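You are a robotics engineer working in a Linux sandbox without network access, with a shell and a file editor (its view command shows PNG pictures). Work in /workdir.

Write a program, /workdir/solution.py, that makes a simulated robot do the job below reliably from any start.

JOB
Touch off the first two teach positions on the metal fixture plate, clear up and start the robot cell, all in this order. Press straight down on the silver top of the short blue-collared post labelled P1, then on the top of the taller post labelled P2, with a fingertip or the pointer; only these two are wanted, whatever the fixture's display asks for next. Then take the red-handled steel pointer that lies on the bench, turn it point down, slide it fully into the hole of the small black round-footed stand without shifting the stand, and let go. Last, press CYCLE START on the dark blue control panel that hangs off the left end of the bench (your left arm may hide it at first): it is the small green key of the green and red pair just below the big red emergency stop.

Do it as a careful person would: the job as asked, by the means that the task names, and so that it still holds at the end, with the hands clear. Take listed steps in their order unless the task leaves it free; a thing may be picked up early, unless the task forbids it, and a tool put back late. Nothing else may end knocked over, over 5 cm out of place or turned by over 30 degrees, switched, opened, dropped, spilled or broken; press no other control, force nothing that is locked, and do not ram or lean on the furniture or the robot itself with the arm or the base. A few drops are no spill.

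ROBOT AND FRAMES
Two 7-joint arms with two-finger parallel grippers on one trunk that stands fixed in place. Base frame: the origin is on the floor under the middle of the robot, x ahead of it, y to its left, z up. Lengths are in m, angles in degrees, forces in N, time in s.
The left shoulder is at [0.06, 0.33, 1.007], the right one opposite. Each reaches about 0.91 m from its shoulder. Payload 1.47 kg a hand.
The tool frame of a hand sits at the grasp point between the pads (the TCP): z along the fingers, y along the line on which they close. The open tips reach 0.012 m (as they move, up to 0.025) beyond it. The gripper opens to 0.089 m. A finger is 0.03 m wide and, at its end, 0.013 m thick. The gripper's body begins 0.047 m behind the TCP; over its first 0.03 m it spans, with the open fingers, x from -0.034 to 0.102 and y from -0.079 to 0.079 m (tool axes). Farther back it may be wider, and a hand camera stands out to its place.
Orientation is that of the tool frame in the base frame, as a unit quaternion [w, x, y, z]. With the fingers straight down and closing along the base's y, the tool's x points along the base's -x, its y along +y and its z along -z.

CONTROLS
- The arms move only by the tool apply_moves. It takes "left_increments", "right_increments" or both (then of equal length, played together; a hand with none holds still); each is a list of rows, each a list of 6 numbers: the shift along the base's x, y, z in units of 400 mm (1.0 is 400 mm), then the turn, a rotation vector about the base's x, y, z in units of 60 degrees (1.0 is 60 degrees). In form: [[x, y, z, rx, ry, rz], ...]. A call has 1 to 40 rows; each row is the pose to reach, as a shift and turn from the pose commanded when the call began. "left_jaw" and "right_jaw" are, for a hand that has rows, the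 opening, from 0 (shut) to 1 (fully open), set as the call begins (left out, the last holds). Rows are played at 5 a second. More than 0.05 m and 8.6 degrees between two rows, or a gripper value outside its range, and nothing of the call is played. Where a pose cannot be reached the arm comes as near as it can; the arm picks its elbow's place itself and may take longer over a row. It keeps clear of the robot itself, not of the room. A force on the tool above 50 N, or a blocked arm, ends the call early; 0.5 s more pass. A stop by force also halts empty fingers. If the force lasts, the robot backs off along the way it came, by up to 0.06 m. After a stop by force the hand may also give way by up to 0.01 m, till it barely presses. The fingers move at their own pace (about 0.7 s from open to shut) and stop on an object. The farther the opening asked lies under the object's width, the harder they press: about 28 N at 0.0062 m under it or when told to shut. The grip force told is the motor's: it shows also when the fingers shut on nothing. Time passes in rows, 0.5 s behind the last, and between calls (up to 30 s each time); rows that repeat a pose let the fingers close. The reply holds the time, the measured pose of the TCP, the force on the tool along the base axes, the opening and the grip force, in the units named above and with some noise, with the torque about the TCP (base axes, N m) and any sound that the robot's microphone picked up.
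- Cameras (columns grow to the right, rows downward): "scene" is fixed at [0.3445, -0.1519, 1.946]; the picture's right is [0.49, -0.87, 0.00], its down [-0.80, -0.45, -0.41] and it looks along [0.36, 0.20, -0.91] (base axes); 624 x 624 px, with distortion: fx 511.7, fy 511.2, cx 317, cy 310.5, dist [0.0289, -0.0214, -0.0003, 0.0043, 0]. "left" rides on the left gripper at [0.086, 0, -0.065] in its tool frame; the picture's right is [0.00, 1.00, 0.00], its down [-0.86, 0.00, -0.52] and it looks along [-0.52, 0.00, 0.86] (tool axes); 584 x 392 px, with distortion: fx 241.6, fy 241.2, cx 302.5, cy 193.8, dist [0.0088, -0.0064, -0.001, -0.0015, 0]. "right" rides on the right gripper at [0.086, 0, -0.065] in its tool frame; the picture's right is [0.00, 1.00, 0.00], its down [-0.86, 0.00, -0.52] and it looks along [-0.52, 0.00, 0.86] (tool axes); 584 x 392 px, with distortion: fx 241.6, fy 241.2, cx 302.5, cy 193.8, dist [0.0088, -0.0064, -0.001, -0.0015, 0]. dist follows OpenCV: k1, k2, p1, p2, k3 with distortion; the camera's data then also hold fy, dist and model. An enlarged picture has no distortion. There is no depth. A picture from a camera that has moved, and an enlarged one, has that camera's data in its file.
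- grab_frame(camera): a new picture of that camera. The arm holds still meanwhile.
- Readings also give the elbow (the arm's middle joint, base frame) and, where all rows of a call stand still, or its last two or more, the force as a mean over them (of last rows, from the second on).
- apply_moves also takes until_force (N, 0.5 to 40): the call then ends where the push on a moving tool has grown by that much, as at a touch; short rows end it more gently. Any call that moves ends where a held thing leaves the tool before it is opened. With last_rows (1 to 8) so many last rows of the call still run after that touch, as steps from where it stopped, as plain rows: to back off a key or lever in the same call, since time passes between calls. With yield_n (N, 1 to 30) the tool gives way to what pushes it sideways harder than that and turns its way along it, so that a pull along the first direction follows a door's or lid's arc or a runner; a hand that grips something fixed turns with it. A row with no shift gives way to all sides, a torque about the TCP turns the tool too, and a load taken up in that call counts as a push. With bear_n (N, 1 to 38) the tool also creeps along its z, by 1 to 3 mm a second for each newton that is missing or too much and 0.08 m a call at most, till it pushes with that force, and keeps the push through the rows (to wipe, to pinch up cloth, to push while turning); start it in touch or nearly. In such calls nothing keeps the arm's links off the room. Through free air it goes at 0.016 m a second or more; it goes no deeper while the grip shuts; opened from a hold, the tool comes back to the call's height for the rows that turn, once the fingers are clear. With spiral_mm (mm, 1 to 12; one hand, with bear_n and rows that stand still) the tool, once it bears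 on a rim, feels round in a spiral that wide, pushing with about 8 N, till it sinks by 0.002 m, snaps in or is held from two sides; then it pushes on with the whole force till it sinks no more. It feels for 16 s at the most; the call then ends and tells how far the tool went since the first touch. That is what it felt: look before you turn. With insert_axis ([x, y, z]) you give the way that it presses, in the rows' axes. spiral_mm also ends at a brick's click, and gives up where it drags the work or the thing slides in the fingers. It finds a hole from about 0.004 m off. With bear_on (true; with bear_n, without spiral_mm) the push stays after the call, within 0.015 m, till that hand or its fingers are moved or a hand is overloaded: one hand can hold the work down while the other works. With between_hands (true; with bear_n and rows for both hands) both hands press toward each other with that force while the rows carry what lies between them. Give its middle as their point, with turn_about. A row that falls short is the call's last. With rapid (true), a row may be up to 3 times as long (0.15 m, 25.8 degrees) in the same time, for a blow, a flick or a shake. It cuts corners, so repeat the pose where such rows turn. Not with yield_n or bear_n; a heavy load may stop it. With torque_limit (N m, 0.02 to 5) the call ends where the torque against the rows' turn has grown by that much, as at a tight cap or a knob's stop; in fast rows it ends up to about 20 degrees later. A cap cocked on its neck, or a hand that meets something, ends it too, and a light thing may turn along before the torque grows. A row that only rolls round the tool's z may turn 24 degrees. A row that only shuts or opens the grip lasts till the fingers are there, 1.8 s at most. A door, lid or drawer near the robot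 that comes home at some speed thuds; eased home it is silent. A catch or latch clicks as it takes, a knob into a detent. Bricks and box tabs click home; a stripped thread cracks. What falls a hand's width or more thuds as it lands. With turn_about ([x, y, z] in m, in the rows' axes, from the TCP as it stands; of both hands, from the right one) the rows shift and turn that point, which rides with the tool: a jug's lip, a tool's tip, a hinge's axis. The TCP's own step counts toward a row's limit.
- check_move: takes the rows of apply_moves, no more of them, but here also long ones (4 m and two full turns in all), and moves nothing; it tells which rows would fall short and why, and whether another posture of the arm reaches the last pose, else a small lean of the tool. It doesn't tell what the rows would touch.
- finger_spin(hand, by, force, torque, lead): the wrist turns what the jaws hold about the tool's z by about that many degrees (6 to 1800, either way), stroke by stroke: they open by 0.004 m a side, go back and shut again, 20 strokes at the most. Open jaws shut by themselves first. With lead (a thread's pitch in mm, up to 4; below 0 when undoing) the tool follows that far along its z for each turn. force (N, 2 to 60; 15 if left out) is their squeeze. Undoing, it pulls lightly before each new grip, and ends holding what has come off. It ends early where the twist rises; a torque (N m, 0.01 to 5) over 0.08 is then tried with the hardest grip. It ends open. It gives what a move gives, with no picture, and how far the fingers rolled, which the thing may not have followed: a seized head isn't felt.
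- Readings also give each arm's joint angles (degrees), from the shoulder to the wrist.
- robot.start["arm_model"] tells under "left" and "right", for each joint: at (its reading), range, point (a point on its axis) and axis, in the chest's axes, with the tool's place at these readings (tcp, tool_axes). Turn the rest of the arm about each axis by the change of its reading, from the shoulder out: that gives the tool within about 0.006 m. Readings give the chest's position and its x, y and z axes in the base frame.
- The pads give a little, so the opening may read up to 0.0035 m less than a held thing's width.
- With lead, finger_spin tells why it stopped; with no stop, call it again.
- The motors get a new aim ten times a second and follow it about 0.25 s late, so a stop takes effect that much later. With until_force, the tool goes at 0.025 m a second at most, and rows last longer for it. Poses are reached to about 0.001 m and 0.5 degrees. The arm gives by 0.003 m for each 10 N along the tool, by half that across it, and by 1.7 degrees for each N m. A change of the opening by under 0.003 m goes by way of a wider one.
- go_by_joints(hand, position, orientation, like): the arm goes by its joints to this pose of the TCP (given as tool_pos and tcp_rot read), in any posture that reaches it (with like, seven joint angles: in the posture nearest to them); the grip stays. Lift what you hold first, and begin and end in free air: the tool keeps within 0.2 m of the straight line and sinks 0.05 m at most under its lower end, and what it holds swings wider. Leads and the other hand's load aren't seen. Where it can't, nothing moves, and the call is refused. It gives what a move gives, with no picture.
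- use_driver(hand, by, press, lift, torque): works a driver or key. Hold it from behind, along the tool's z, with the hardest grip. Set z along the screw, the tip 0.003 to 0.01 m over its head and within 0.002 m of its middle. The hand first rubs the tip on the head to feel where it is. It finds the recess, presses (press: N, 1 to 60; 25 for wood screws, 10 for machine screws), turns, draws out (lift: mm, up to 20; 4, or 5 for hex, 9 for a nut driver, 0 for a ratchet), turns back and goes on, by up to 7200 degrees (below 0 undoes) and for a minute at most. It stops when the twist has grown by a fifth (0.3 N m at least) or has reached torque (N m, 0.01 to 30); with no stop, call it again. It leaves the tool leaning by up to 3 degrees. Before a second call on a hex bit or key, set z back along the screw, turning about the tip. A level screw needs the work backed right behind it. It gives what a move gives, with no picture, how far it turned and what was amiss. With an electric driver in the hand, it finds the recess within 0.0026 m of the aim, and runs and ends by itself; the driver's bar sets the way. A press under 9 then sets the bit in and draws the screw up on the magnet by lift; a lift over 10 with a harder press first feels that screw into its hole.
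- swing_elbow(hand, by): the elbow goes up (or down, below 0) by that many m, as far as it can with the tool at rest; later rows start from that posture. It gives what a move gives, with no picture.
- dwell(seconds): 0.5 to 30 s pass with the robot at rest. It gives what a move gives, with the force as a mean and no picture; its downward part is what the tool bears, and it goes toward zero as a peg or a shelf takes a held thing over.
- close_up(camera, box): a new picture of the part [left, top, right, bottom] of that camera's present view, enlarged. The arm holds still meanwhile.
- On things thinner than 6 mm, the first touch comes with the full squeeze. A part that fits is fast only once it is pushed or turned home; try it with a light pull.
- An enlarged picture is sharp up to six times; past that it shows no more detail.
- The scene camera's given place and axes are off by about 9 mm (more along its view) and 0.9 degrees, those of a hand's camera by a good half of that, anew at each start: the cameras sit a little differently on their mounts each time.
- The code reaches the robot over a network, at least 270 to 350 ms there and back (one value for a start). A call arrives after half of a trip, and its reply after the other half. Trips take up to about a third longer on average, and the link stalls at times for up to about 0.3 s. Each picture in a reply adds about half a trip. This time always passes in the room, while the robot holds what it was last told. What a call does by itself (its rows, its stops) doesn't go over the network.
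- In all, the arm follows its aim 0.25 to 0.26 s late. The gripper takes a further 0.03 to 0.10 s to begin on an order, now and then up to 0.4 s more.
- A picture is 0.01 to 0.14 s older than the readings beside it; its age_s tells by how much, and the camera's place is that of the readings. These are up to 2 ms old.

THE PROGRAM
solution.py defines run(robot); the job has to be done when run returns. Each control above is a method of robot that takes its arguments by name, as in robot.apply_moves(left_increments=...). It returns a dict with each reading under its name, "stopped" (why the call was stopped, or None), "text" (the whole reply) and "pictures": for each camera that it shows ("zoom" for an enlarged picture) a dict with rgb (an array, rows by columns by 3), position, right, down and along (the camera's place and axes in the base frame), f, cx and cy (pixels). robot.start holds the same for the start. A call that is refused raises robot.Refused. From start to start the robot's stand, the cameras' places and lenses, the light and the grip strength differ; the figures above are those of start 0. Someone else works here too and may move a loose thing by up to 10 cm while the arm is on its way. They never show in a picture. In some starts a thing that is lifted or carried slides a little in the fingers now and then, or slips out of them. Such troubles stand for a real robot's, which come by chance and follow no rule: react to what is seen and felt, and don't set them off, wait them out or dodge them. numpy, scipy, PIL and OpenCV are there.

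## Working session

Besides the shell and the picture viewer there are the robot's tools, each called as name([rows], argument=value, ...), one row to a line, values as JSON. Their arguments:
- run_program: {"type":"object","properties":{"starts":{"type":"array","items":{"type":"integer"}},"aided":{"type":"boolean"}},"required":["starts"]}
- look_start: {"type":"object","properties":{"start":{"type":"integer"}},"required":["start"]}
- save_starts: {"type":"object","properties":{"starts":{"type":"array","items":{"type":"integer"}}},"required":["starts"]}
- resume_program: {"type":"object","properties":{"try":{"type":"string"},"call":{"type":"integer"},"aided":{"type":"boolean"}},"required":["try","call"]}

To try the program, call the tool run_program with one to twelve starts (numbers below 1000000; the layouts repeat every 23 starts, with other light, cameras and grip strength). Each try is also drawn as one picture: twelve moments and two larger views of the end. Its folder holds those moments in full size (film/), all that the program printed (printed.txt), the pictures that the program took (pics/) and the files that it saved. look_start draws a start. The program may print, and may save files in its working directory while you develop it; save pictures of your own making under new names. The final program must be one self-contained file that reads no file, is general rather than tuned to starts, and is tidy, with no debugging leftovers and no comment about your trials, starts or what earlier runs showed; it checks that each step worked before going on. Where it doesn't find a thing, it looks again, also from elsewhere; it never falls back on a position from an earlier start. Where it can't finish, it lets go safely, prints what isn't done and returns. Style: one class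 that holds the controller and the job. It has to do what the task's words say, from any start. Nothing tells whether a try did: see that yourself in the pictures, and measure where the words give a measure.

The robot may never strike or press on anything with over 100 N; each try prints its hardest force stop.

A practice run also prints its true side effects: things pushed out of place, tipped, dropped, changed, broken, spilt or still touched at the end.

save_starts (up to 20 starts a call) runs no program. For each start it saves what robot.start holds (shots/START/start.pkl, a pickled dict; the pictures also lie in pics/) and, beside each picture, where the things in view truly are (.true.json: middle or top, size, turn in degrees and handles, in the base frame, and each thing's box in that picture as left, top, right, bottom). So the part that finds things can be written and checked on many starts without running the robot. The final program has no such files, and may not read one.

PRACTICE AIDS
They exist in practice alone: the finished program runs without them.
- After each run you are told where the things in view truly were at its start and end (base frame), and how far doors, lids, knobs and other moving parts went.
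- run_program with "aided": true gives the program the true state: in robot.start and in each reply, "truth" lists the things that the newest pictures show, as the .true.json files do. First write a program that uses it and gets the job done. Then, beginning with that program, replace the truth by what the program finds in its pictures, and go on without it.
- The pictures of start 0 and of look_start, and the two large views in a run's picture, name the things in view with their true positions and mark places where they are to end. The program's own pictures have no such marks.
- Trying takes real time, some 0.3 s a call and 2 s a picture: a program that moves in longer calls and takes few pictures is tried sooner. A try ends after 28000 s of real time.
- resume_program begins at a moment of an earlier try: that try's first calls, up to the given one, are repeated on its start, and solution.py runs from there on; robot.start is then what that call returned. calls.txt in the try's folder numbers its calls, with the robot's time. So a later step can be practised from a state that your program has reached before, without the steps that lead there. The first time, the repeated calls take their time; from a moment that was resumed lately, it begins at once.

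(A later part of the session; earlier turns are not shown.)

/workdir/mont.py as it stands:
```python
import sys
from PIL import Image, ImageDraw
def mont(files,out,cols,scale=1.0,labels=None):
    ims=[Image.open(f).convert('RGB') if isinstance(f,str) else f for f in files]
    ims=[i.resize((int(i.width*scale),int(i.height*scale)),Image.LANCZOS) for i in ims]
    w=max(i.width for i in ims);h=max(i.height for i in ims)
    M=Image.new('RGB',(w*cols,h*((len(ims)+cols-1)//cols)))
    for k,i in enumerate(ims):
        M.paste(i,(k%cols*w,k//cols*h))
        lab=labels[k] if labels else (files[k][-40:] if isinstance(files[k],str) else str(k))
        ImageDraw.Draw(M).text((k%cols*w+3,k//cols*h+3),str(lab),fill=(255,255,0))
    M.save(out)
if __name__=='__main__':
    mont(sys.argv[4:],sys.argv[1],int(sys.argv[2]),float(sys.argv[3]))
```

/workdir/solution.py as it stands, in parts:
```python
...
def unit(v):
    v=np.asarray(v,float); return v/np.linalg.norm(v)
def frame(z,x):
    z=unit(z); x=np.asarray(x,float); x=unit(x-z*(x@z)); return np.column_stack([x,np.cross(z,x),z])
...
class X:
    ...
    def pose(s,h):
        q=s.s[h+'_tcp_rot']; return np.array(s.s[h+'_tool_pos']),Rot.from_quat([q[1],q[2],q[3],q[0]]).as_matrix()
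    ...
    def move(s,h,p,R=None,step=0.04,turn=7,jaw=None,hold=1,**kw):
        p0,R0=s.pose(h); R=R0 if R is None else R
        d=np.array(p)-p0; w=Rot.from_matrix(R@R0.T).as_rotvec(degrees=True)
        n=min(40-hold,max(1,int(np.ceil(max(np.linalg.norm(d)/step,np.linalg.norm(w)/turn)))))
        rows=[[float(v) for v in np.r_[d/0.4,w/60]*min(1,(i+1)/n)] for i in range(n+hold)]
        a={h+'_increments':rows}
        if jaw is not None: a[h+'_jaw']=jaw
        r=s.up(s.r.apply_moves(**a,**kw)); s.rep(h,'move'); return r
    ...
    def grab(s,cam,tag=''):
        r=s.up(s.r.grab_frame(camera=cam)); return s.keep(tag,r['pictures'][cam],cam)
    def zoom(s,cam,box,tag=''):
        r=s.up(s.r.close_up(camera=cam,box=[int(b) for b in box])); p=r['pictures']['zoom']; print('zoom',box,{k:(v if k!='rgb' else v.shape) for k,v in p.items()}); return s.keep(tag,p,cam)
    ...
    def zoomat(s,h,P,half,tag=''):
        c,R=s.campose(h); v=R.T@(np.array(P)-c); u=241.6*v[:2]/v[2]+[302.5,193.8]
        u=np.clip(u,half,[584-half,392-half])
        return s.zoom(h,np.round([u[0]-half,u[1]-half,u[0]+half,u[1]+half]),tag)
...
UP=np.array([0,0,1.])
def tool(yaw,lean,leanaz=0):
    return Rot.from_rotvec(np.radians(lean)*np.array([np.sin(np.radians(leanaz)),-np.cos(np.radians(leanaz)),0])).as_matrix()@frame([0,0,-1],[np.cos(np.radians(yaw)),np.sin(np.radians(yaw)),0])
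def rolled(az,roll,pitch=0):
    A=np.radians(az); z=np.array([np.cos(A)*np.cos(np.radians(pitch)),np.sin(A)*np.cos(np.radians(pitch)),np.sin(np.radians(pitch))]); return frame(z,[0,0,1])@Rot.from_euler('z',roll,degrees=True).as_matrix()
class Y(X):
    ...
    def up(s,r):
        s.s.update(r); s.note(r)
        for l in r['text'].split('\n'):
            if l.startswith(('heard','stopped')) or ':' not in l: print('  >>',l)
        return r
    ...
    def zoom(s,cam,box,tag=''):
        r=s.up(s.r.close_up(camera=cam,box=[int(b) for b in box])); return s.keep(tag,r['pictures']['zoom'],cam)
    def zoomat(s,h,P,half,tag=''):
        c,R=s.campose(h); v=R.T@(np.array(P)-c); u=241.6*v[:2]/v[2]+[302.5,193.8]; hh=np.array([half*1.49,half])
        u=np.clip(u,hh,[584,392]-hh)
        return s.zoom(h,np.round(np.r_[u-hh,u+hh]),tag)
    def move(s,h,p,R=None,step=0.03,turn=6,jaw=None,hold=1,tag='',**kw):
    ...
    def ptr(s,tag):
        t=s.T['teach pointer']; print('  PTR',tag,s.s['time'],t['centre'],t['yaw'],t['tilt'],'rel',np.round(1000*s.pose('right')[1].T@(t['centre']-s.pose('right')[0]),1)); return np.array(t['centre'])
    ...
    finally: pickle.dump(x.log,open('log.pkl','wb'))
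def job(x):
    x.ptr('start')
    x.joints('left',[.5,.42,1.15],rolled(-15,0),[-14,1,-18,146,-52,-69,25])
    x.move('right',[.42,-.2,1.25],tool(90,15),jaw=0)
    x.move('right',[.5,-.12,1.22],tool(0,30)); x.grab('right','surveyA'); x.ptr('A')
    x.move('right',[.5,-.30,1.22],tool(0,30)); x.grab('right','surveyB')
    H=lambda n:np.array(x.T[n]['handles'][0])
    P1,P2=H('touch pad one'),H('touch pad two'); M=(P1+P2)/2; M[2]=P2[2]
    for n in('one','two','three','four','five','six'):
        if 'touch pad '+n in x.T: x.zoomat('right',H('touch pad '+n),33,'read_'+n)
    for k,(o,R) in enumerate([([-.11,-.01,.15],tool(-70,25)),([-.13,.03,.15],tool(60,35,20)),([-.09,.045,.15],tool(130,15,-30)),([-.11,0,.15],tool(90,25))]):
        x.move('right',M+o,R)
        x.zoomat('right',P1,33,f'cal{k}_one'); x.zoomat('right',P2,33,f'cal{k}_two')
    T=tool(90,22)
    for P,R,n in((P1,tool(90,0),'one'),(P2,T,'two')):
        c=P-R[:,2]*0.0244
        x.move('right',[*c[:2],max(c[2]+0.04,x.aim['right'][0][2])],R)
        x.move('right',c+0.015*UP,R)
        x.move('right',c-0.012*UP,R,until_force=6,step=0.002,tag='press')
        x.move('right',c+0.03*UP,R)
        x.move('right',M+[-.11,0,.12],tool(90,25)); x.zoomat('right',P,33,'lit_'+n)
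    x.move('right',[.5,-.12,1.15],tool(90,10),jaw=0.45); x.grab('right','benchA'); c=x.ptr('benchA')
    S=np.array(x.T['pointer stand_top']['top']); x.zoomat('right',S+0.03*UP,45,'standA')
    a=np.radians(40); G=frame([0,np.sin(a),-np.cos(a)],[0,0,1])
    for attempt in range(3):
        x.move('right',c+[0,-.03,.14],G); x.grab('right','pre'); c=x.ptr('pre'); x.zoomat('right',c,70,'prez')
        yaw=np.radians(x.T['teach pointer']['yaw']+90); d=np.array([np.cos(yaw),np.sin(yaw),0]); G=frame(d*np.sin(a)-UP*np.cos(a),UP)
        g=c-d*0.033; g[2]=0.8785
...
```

View /workdir/v/a.png

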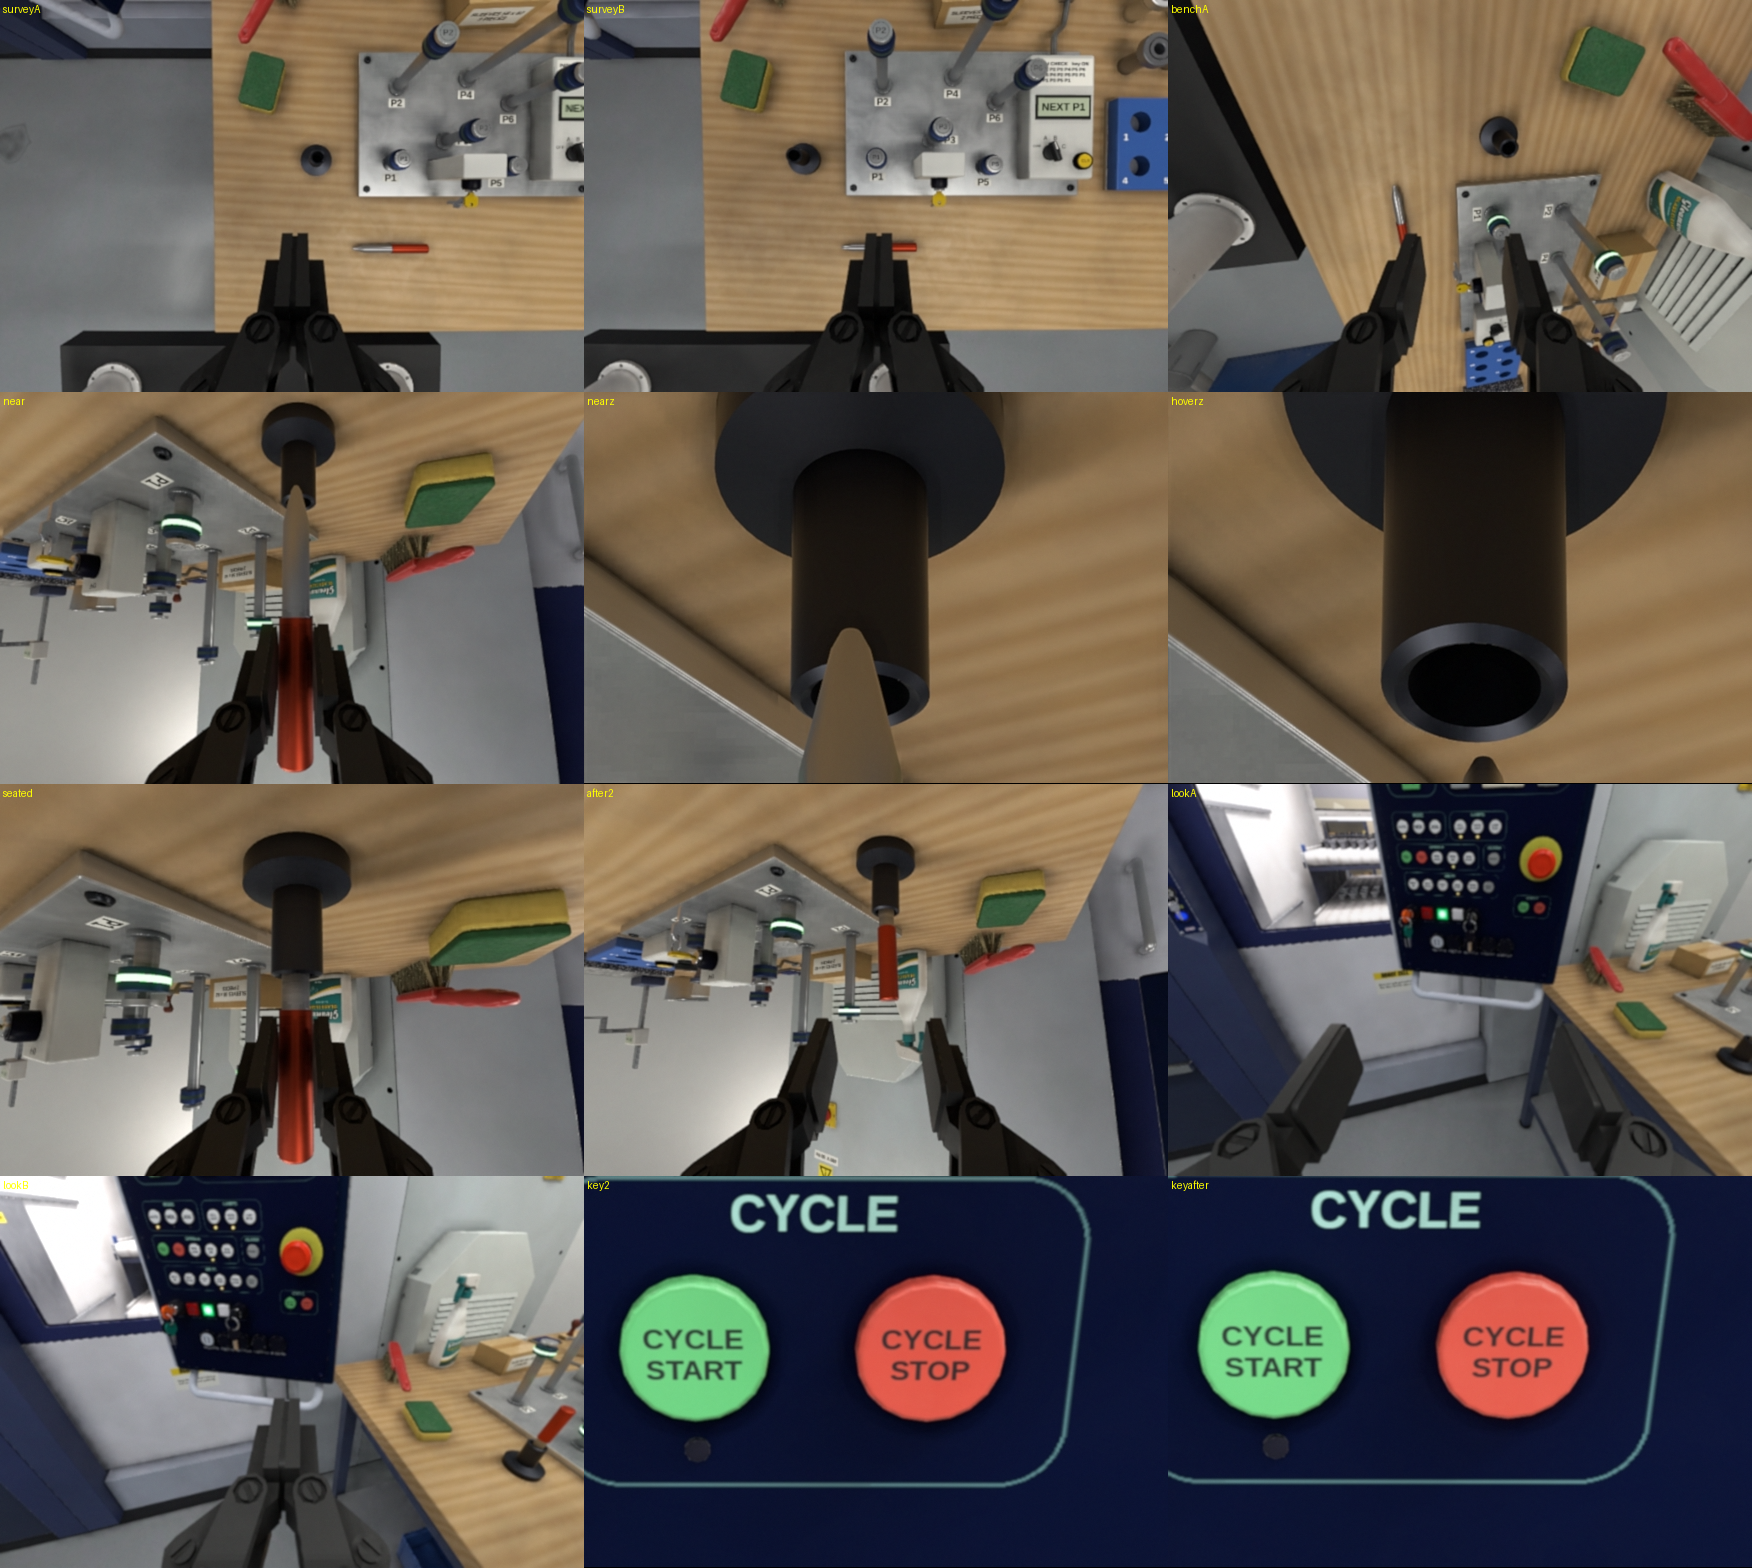

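```bash
cd /workdir; python3 - <<'E'
s=open('solution.py').read()
head=s.split('def job(x):')[0]
head=head.replace("if l.startswith(('heard','stopped')) or ':' not in l: print('  >>',l)","if l.startswith(('heard','stopped')) or (':' not in l and l!='taken' and 'times;' not in l): print('  >>',l[:110])")
open('exhead.py','w').write(head)
open('solution.py','w').write(head+'''def job(x):
    x.move('left',[.45,.33,1.2],tool(-80,10),jaw=0)
    x.move('left',[.52,.33,1.18],tool(0,30))
    x.move('left',[.55,.33,1.15],rolled(0,0))
    x.move('left',[.55,.42,1.15],rolled(-15,0))
    x.grab('left','lookA'); x.move('left',[.55,.30,1.15],jaw=0); x.grab('left','lookB')
    H=lambda n:np.array(x.T[n]['handles'][0])
    K=H('cycle start key'); n=unit(x.T['cycle start key']['axis']); sd=np.cross(UP,n)
    for k,(o,R) in enumerate([(-.16*n+.06*sd-.03*UP,rolled(-36,40)),(-.16*n-.05*sd-.03*UP,rolled(-10,-40)),(-.09*n-0.02*UP,rolled(-26,0))]):
        x.move('left',K+o,R)
    x.grab('left','before'); x.grab('scene','before')
    c=K-0.0244*n
    x.move('left',c-0.02*n,R)
    for d in np.arange(-0.002,0.008,0.001):
        x.move('left',c+d*n,R,hold=3); x.grab('left','p'); print('   key',d,x.T['cycle start key']['now'],(x.pose('left')[0]-c)@n)
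        if np.linalg.norm(x.s['left_contact_force'])>14: break
    x.move('left',c-0.02*n,R)
    x.move('left',K-.09*n-0.02*UP,R); x.zoomat('left',K-0.014*sd,33,'keyafter'); x.grab('left','after');  x.grab('scene','after')
    x.move('left',K-.25*n,R); x.grab('left','after')
''')
E
```

```text
(no output)
```

run_program(starts=[0], aided=true)

```text
start 0: the program ran to its end; ended at 57 s after 40 calls; force stops 0; side effects: none; picture: runs/006_start0/film.png
truly, at the start (base frame, m): touch pad one middle [0.645, -0.24, 0.921], slid to -0.0 (shut 0.0, open 0.005); touch pad two middle [0.785, -0.25, 1.021], slid to -0.0 (shut 0.0, open 0.005); teach pointer middle [0.48, -0.242, 0.859], turned 0.0 degrees; pointer stand top [0.65, -0.1, 0.854], turned -90.0 degrees; cycle start key middle [0.88, 0.274, 1.118], slid to -0.0 (shut 0.0, open 0.002)
truly, at the end (base frame, m): touch pad one middle [0.645, -0.24, 0.921], slid to -0.0 (shut 0.0, open 0.005); touch pad two middle [0.785, -0.25, 1.021], slid to -0.0 (shut 0.0, open 0.005); teach pointer middle [0.48, -0.242, 0.859], turned 0.0 degrees; pointer stand top [0.65, -0.1, 0.854], turned -90.0 degrees; cycle start key middle [0.88, 0.274, 1.118], slid to -0.0 (shut 0.0, open 0.002); setup key ring middle [0.884, 0.373, 1.089], turned to 0.0 degrees (shut 0.0, open 360.0); control emergency stop middle [0.845, 0.271, 1.192], slid to 0.0 (shut 0.0, open 0.006); black spare setup key middle [0.884, 0.373, 1.07], turned to -0.0 degrees (shut 0.0, open 80.0); setup key middle [0.899, 0.365, 1.1], turned -116.0 degrees; cycle stop key middle [0.868, 0.249, 1.118], slid to -0.0 (shut 0.0, open 0.002); setup key switch middle [0.911, 0.36, 1.1], turned to -0.0 degrees (shut 0.0,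 open 90.0); alarm off button middle [0.888, 0.3, 1.04], slid to -0.0 (shut 0.0, open 0.004); count zero key middle [0.908, 0.331, 1.15], slid to -0.0 (shut 0.0, open 0.002); lower out button middle [0.903, 0.331, 1.04], slid to -0.0 (shut 0.0, open 0.004); reset key middle [0.905, 0.325, 1.195], slid to -0.0 (shut 0.0, open 0.002); feed stop key middle [0.92, 0.357, 1.15], slid to -0.0 (shut 0.0, open 0.002)
truly, parts that move: touch pad one slides from 0 (shut) to 5 (open) mm: -0 at the start, -0 to -0 on the way, -0 at the end; touch pad two slides from 0 (shut) to 5 (open) mm: -0 at the start, -0 to -0 on the way, -0 at the end; cycle start key slides from 0 (shut) to 2 (open) mm: -0 at the start, -0 to 1.6 on the way, -0 at the end; control emergency stop slides from 0 (shut) to 6 (open) mm: 0 at the start, 0 to 0 on the way, 0 at the end; cycle stop key slides from 0 (shut) to 2 (open) mm: -0 at the start, -0 to -0 on the way, -0 at the end; del key slides from 0 (shut) to 2 (open) mm: -0 at the start, -0 to -0 on the way, -0 at the end; = key slides from 0 (shut) to 2 (open) mm: -0 at the start, -0 to -0 on the way, -0 at the end; letter u key slides from 0 (shut) to 2 (open) mm: -0 at the start, -0 to -0 on the way, -0 at the end
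] err [-0.2  0.3 -0.6] [ 0.12 -0.19  0.01] F [0.3, -0.8, 0.1] w 0.0 [-7.1, 49.8, -9.5, 67.3, -56.3, -49.2, 53.6]
mv  left 30.1 [0.854  0.287  1.1174] err [-0.3  0.4 -0.6] [ 0.14 -0.12 -0.17] F [-0.7, 0.6, -0.5] w 0.0 [-7.5, 54.2, -8.3, 58.7, -59.3, -46.0, 57.8]
   key -0.002 -0.0 -0.002431746246120159
mv  left 32.2 [0.8548 0.286  1.1174] err [-0.4 -0.2 -0.6] [ 0.14 -0.12 -0.17] F [0.0, 0.2, -0.2] w 0.0 [-7.5, 54.3, -8.2, 58.4, -59.3, -45.9, 57.9]
   key -0.001 -0.0 -0.0012738286253798346
mv  left 34.4 [0.856  0.2858 1.1174] err [-0.1  0.1 -0.6] [ 0.14 -0.12 -0.17] F [0.6, 0.4, -0.1] w 0.0 [-7.6, 54.7, -8.1, 57.5, -59.7, -45.6, 58.4]
   key 0.0 -0.0 -0.00010792536587583353
mv  left 36.5 [0.8573 0.2855 1.1176] err [ 0.3  0.2 -0.4] [ 0.12 -0.19 -0.15] F [-1.9, -0.2, 0.3] w 0.0 [-7.6, 55.1, -8.0, 56.8, -60.1, -45.4, 58.9]
   key 0.001 0.0006 0.0011917373429205915
mv  left 38.7 [0.8573 0.2856 1.1176] err [-0.6  0.8 -0.4] [ 0.12 -0.19 -0.15] F [-1.9, -0.8, 1.3] w 0.0 [-7.6, 55.1, -8.0, 56.8, -60.0, -45.5, 58.9]
   key 0.002 0.0005 0.0011478163297200777
  >> heard: click
mv  left 41.0 [0.858  0.2849 1.1176] err [-0.8  0.5 -0.4] [ 0.06 -0.1  -0.24] F [-3.1, -0.6, 0.3] w 0.0 [-7.8, 55.6, -7.9, 55.8, -60.6, -45.2, 59.5]
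   key 0.003 0.0016 0.0020841324747670233
mv  left 43.1 [0.8581 0.2849 1.1176] err [-1.6  0.9 -0.4] [ 0.06 -0.1  -0.24] F [-5.0, 0.4, 0.7] w 0.0 [-7.8, 55.7, -7.9, 55.6, -60.7, -45.2, 59.7]
   key 0.004 0.0016 0.0021739709108589337
mv  left 45.4 [0.8581 0.2849 1.1176] err [-2.5  1.4 -0.4] [ 0.06 -0.1  -0.24] F [-6.9, 0.6, -0.6] w 0.0 [-7.8, 55.7, -7.9, 55.6, -60.7, -45.2, 59.7]
   key 0.005 0.0016 0.0021739709108589337
mv  left 47.6 [0.8582 0.2849 1.1176] err [-3.3  1.8 -0.4] [ 0.06 -0.1  -0.24] F [-11.2, 2.2, 0.9] w 0.0 [-7.9, 56.0, -7.8, 55.0, -61.2, -45.1, 60.2]
   key 0.006 0.0016 0.002263809346950844
mv  left 49.7 [0.8584 0.285  1.1177] err [-4.   2.4 -0.3] [ 0.14 -0.12 -0.48] F [-17.1, 2.0, -0.7] w 0.0 [-8.0, 56.3, -7.7, 54.4, -61.6, -45.1, 60.6]
   key 0.007000000000000001 0.0016 0.0023995652059342746
mv  left 51.5 [0.8376 0.2956 1.1178] err [-0.5  1.1 -0.2] [ 0.12 -0.19 -0.15] F [-0.2, 1.0, 0.0] w 0.0 [-7.4, 49.7, -9.0, 67.5, -56.4, -49.0, 53.4]
mv  left 53.0 [0.797  0.3153 1.0981] err [-0.1  0.8  0.1] [ 0.06 -0.1  -0.24] F [0.0, -0.6, -0.3] w 0.0 [-5.4, 43.4, -13.7, 84.0, -50.9, -57.6, 45.7]
mv  left 56.8 [0.6526 0.3859 1.1193] err [-0.8  1.1  1.3] [ 0.12 -0.19 -0.15] F [-0.1, 0.0, -0.4] w 0.0 [-10.4, 22.6, -19.9, 116.1, -58.6, -72.0, 39.7]
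```

```bash
cd /workdir; head -8 runs/006_start0/printed.txt | cut -c1-190 ; cat > show.py <<'E'
import pickle,sys,glob
from mont import mont
from PIL import Image
def load(run): return pickle.load(open(glob.glob(f'/workdir/runs/{run}*/log.pkl')[0],'rb'))
if __name__=='__main__':
    k=[(r,l) for r in sys.argv[1].split(',') for l in load(r) if l['tag'] in sys.argv[2].split(',')]
    mont([Image.fromarray(l['pic']['rgb']) for r,l in k],'v/a.png',int(sys.argv[3]),float(sys.argv[4]),[r+l['tag'] for r,l in k])
E
python3 show.py 006 before,keyafter,after 3 0.8
```

```text
mv  left 4.3 [0.4506 0.3306 1.2002] err [0.6 0.6 0.2] [0.2  0.24 0.04] F [0.5, 0.3, 0.0] w 0.0 [9.5, -20.5, -6.9, 101.3, -3.0, 89.3, -77.4]
mv  left 8.3 [0.5204 0.3301 1.1799] err [ 0.4  0.1 -0.1] [ 0.03  0.34 -0.11] F [0.3, -0.1, 0.1] w 0.0 [-5.2, -24.5, 4.0, 117.2, 2.6, 57.6, -2.2]
mv  left 11.5 [0.5504 0.3299 1.1499] err [ 0.4 -0.1 -0.1] [-0.16  0.   -0.16] F [0.3, 0.4, -0.1] w 0.0 [8.4, -14.4, -7.3, 158.0, 1.7, -53.8, -2.6]
mv  left 13.2 [0.5508 0.4202 1.1495] err [ 0.8  0.2 -0.5] [-0.17 -0.06  0.22] F [0.7, 0.6, 0.0] w 0.0 [1.0, -0.9, -37.1, 141.5, -58.0, -66.2, 32.3]
mv  left 15.6 [0.5508 0.2996 1.1499] err [ 0.8 -0.4 -0.1] [-0.25 -0.05  0.14] F [0.9, 0.5, 0.0] w 0.0 [10.3, -11.8, -20.8, 154.4, -30.7, -55.7, 14.1]
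mv  left 19.1 [0.7603 0.3993 1.0876] err [-0.3  0.1 -0.4] [ 0.11 -0.15  0.2 ] F [0.1, -0.1, 0.2] w 0.0 [-13.2, 54.8, -24.7, 65.3, -60.6, -75.6, 23.3]
mv  left 23.1 [0.7121 0.3004 1.0875] err [-0.2  0.  -0.5] [0.01 0.19 0.09] F [-0.5, -0.5, -0.2] w 0.0 [2.2, 22.5, -6.6, 124.5, -16.4, -58.4, 51.4]
mv  left 25.9 [0.7965 0.3146 1.097 ] err [-0.6  0.1 -1. ] [ 0.14 -0.12 -0.17] F [-1.1, 0.1, 0.0] w 0.0 [-6.4, 43.2, -12.1, 84.5, -51.2, -57.2, 44.7]
```

View /workdir/v/a.png

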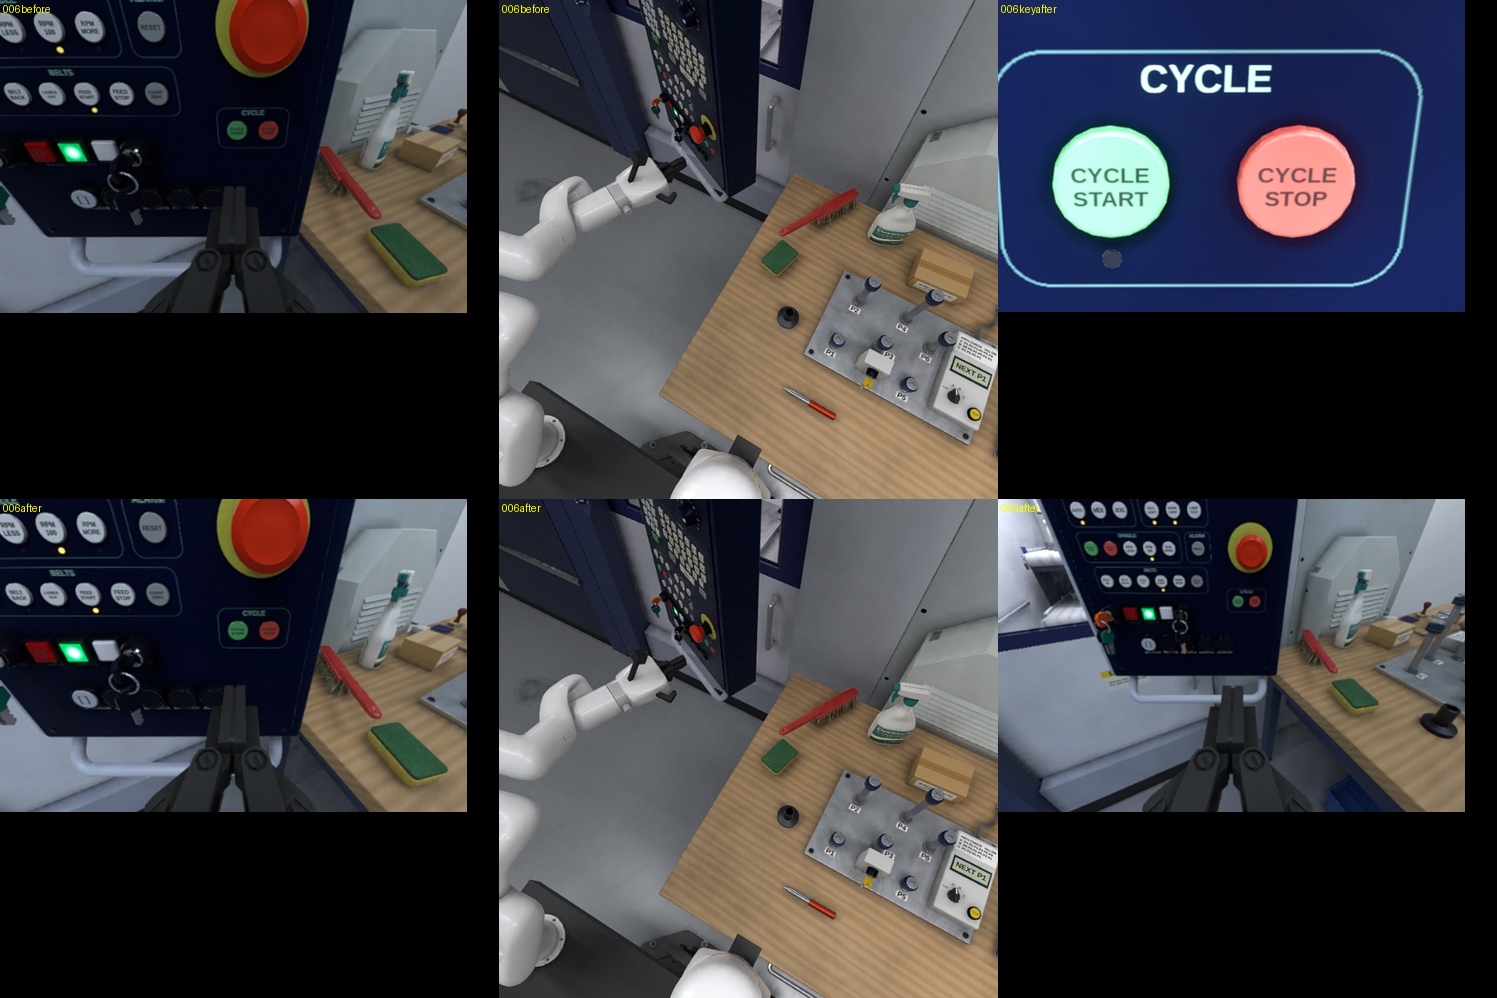

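```bash
cd /workdir; ls runs/005_start1/film; python3 -c "
from PIL import Image
print(Image.open('runs/005_start1/film.png').size)"
```

```text
00_0s.png
01_15s.png
02_31s.png
03_42s.png
04_55s.png
05_66s.png
06_73s.png
07_90s.png
08_101s.png
09_113s.png
10_129s.png
11_144s.png
(1280, 1000)
```

View /workdir/runs/005_start1/film.png

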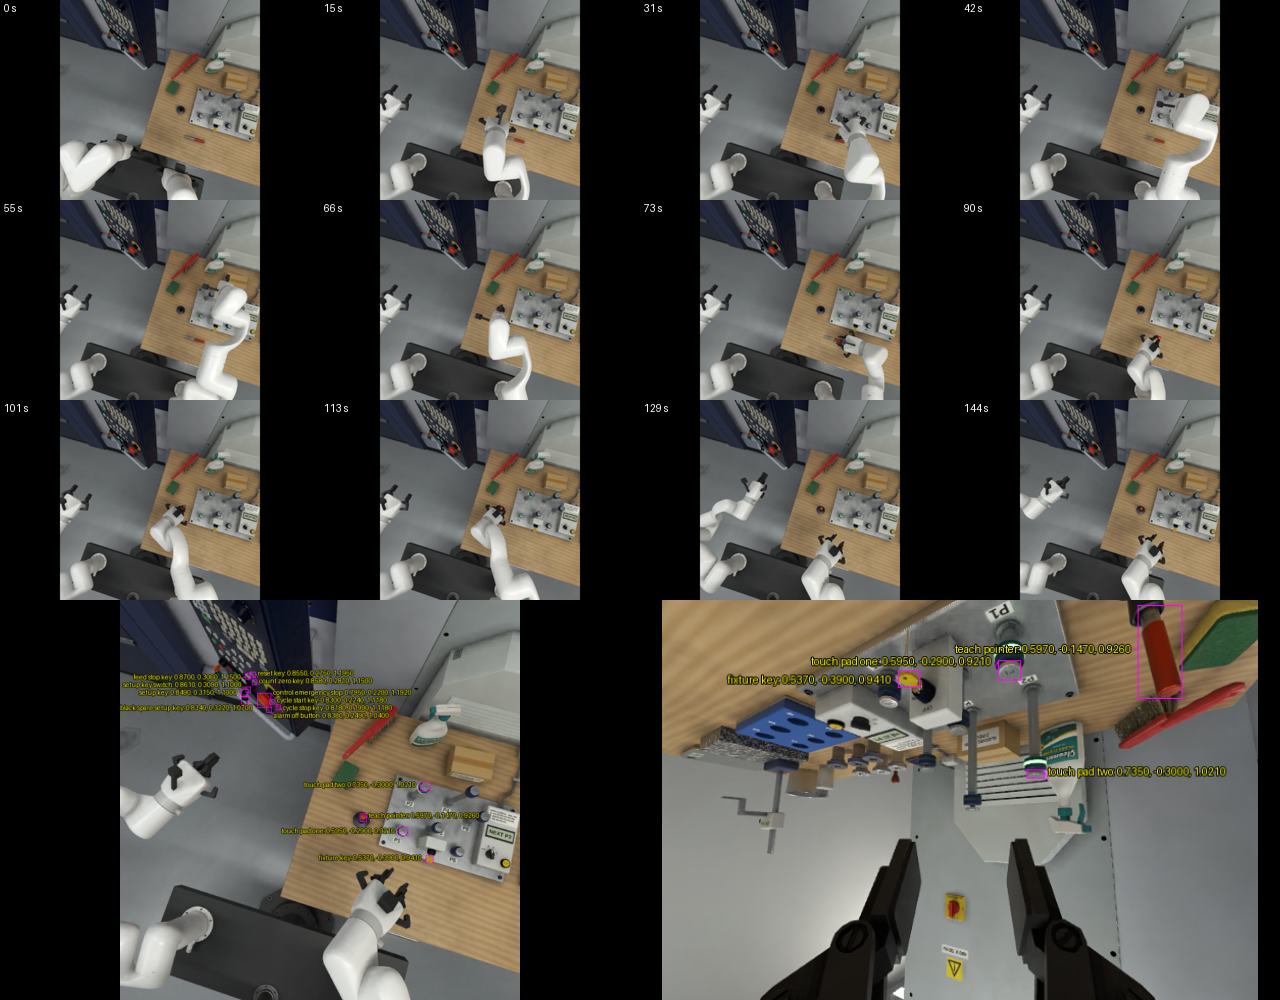

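```bash
cd /workdir; python3 - <<'E'
from mont import mont
from PIL import Image
f='runs/005_start1/film/'
ims=[Image.open(f+'05_66s.png').crop((260,270,460,470)),Image.open(f+'06_73s.png').crop((340,380,540,580)),Image.open(f+'08_101s.png').crop((260,300,460,500)),Image.open(f+'11_144s.png').crop((0,200,200,400)),Image.open(f+'11_144s.png').crop((300,400,500,600)),Image.open('shots/10/pics/000_scene.png').crop((80,130,280,330))]
mont(ims,'v/a.png',3,2.2)
E
```

```text
(no output)
```

View /workdir/v/a.png

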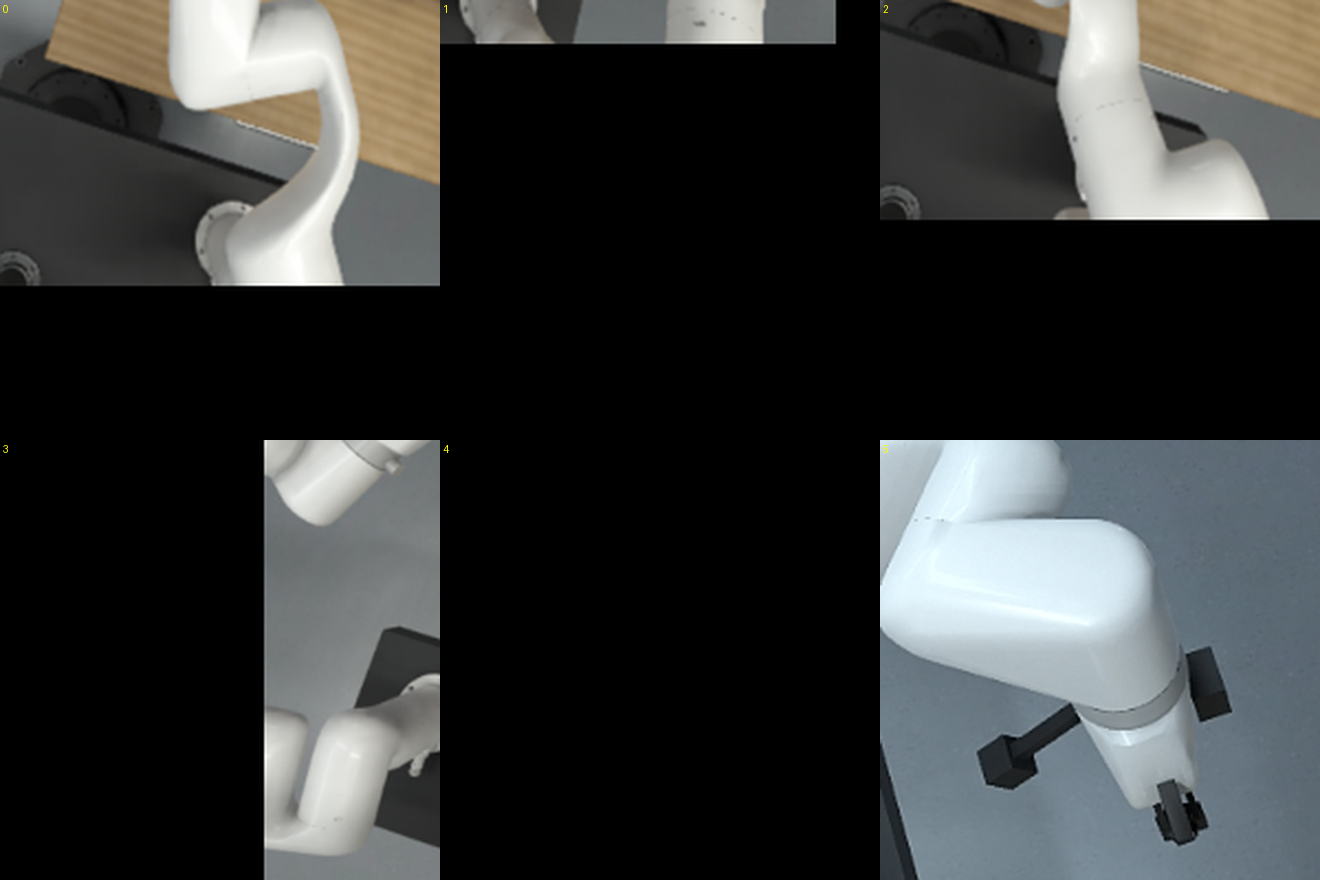

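```bash
cd /workdir; cat exhead.py > solution.py; cat >> solution.py <<'E'
def job(x):
    x.ptr('start')
    x.move('left',[.42,.33,1.22],tool(-80,10),jaw=0,step=0.04,turn=8)
    x.move('left',[.48,.38,1.2],tool(0,30),step=0.04,turn=8)
    x.move('right',[.38,-.2,1.25],tool(90,20),jaw=0,step=0.04,turn=8)
    x.move('right',[.43,-.14,1.24],tool(0,45),step=0.04,turn=8,hold=2); x.grab('right','surveyA'); x.ptr('A')
    x.move('right',[.43,-.34,1.24],tool(0,45),hold=2); x.grab('right','surveyB')
    H=lambda n:np.array(x.T[n]['handles'][0])
    P1,P2=H('touch pad one'),H('touch pad two'); M=(P1+P2)/2; M[2]=P2[2]
    for n in('one','two','three','four','five','six'):
        if 'touch pad '+n in x.T: x.zoomat('right',H('touch pad '+n),33,'read_'+n)
    for k,(o,R) in enumerate([([-.11,-.01,.15],tool(-70,25)),([-.13,.03,.15],tool(60,40,20)),([-.06,.045,.15],tool(130,10,-30)),([-.11,0,.15],tool(90,25))]):
        x.move('right',M+o,R,step=0.04,turn=8,hold=2)
        x.zoomat('right',P1,33,f'cal{k}_one'); x.zoomat('right',P2,33,f'cal{k}_two')
    for P,R,n in((P1,tool(90,0),'one'),(P2,tool(90,22),'two')):
        c=P-R[:,2]*0.0244
        x.move('right',[*c[:2],x.aim['right'][0][2]-0.05],R)
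        x.move('right',c+0.012*UP,R,hold=2)
        x.move('right',c-0.014*UP,R,until_force=10,step=0.002,tag='press')
        x.move('right',c+0.03*UP,R)
        x.move('right',M+[-.11,0,.15],tool(90,25)); x.zoomat('right',P,33,'lit_'+n)
    x.move('right',[.40,-.2,1.18],tool(0,35),jaw=0.45,step=0.04,turn=8,hold=2); x.grab('right','benchA'); c=x.ptr('benchA')
    S=np.array(x.T['pointer stand_top']['top']); x.zoomat('right',S+0.03*UP,33,'standA'); x.zoomat('right',c,50,'ptrA')
    x.move('right',[.42,-.12,1.12],tool(60,25),step=0.04,turn=8,hold=2); x.grab('right','benchB'); c=x.ptr('benchB')
    S=np.array(x.T['pointer stand_top']['top']); x.zoomat('right',S+0.03*UP,40,'standB')
    a=np.radians(40); G=frame([0,np.sin(a),-np.cos(a)],[0,0,1])
    for attempt in range(3):
        x.move('right',c+[0,-.03,.14],G,hold=2); x.grab('right','pre'); c=x.ptr('pre'); x.zoomat('right',c,85,'prez')
        yaw=np.radians(x.T['teach pointer']['yaw']+90); d=np.array([np.cos(yaw),np.sin(yaw),0]); G=frame(d*np.sin(a)-UP*np.cos(a),UP)
        g=c-d*0.035; g[2]=0.8785
        x.move('right',g+0.04*UP,G,step=0.02,hold=2); x.grab('right','pre2'); c2=x.ptr('pre2')
        if np.linalg.norm(c2-c)>0.004: c=c2; continue
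        x.move('right',g+0.008*UP,G,step=0.01,hold=2)
        x.move('right',g-0.006*UP,G,until_force=3,step=0.002,tag='touch')
        p=x.aim['right'][0]+0.0025*UP
        x.move('right',p,G)
        x.move('right',p,G,jaw=0,hold=5); x.grab('right','held'); c=x.ptr('held')
        if x.s['right_gripper_width']>0.012: break
        x.move('right',p+0.1*UP,G,jaw=0.45)
    x.move('right',p+0.05*UP,G,step=0.015); x.grab('right','lift'); x.ptr('lift')
    S=np.array(x.T['pointer stand_top']['top'])
    A=np.radians(-30); R=frame([np.cos(a)*np.cos(A),np.cos(a)*np.sin(A),-np.sin(a)],[0,0,-1]); f=np.array([np.cos(A),np.sin(A),0])
    x.move('right',[p[0],p[1]+0.05,1.0],R,turn=4); x.grab('right','turned'); c=x.ptr('turned')
    def insert():
        c=x.ptr('')
        if x.s['right_gripper_width']<0.012: print('LOST'); return
        off=c-x.pose('right')[0]-0.0725*UP
        mouth=np.array(x.T['pointer stand_top']['top'])+0.056*UP
        x.move('right',mouth-0.06*f+0.005*UP-off,R,step=0.02,hold=2); x.grab('right','near'); c=x.ptr('near')
        mouth=np.array(x.T['pointer stand_top']['top'])+0.056*UP
        x.zoom('right',[180,0,420,160],'near0'); x.zoom('right',[180,120,420,280],'near1'); x.zoom('right',[180,232,420,392],'near2')
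        off=c-x.pose('right')[0]-0.0725*UP
        x.move('right',mouth-0.06*f+0.012*UP-off,R,step=0.02)
        x.move('right',mouth+0.012*UP-off,R,step=0.02,hold=2); x.grab('right','hover'); c=x.ptr('hover'); x.zoom('right',[205,0,385,120],'hoverz')
        if x.s['right_gripper_width']<0.012: print('LOST'); return
        e=mouth-c; e[2]=0; p=x.aim['right'][0]+e
        x.move('right',p-0.014*UP,R,step=0.003,hold=2); x.zoom('right',[205,0,385,120],'mouthz')
        x.move('right',p-0.056*UP,R,step=0.002); x.grab('right','in'); x.ptr('in')
        x.move('right',p-0.08*UP,R,step=0.002,until_force=4,tag='seat'); x.grab('right','seated'); x.ptr('seated')
        p=x.aim['right'][0]
        x.move('right',p,R,jaw=0.5,hold=4)
        x.move('right',p-0.06*f+0.02*UP,R); x.grab('right','after'); x.ptr('after')
        x.move('right',p-0.1*f+0.06*UP,R,hold=2); x.grab('right','after2'); x.zoomat('right',mouth+0.015*UP,100,'after2z'); print('STAND',x.T.get('pointer stand'))
    insert()
    x.grab('scene','sc'); x.ptr('end')
    x.move('right',[.45,-.25,1.15],R)
    x.move('left',[.55,.33,1.15],rolled(0,0),step=0.04,turn=8)
    x.move('left',[.55,.42,1.15],rolled(-15,0),hold=2)
    x.grab('left','lookA'); x.move('left',[.55,.28,1.15],rolled(-5,0),hold=2); x.grab('left','lookB')
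    K=H('cycle start key'); n=unit(x.T['cycle start key']['axis']); sd=np.cross(UP,n)
    x.zoomat('left',K+0.035*UP,50,'lookz')
    for k,(o,R) in enumerate([(-.16*n+.06*sd-.03*UP,rolled(-36,40)),(-.16*n-.05*sd-.03*UP,rolled(-10,-40)),(-.09*n-0.02*UP,rolled(-26,0))]):
        x.move('left',K+o,R,step=0.04,turn=8,hold=2); x.zoomat('left',K-0.014*sd,45,f'key{k}')
    c=K-0.0244*n
    x.move('left',c-0.015*n,R,hold=2)
    x.move('left',c+0.012*n,R,step=0.002,until_force=10,tag='key')
    x.move('left',c-0.02*n,R)
    x.move('left',K-.25*n,R)
E
```

```text
(no output)
```

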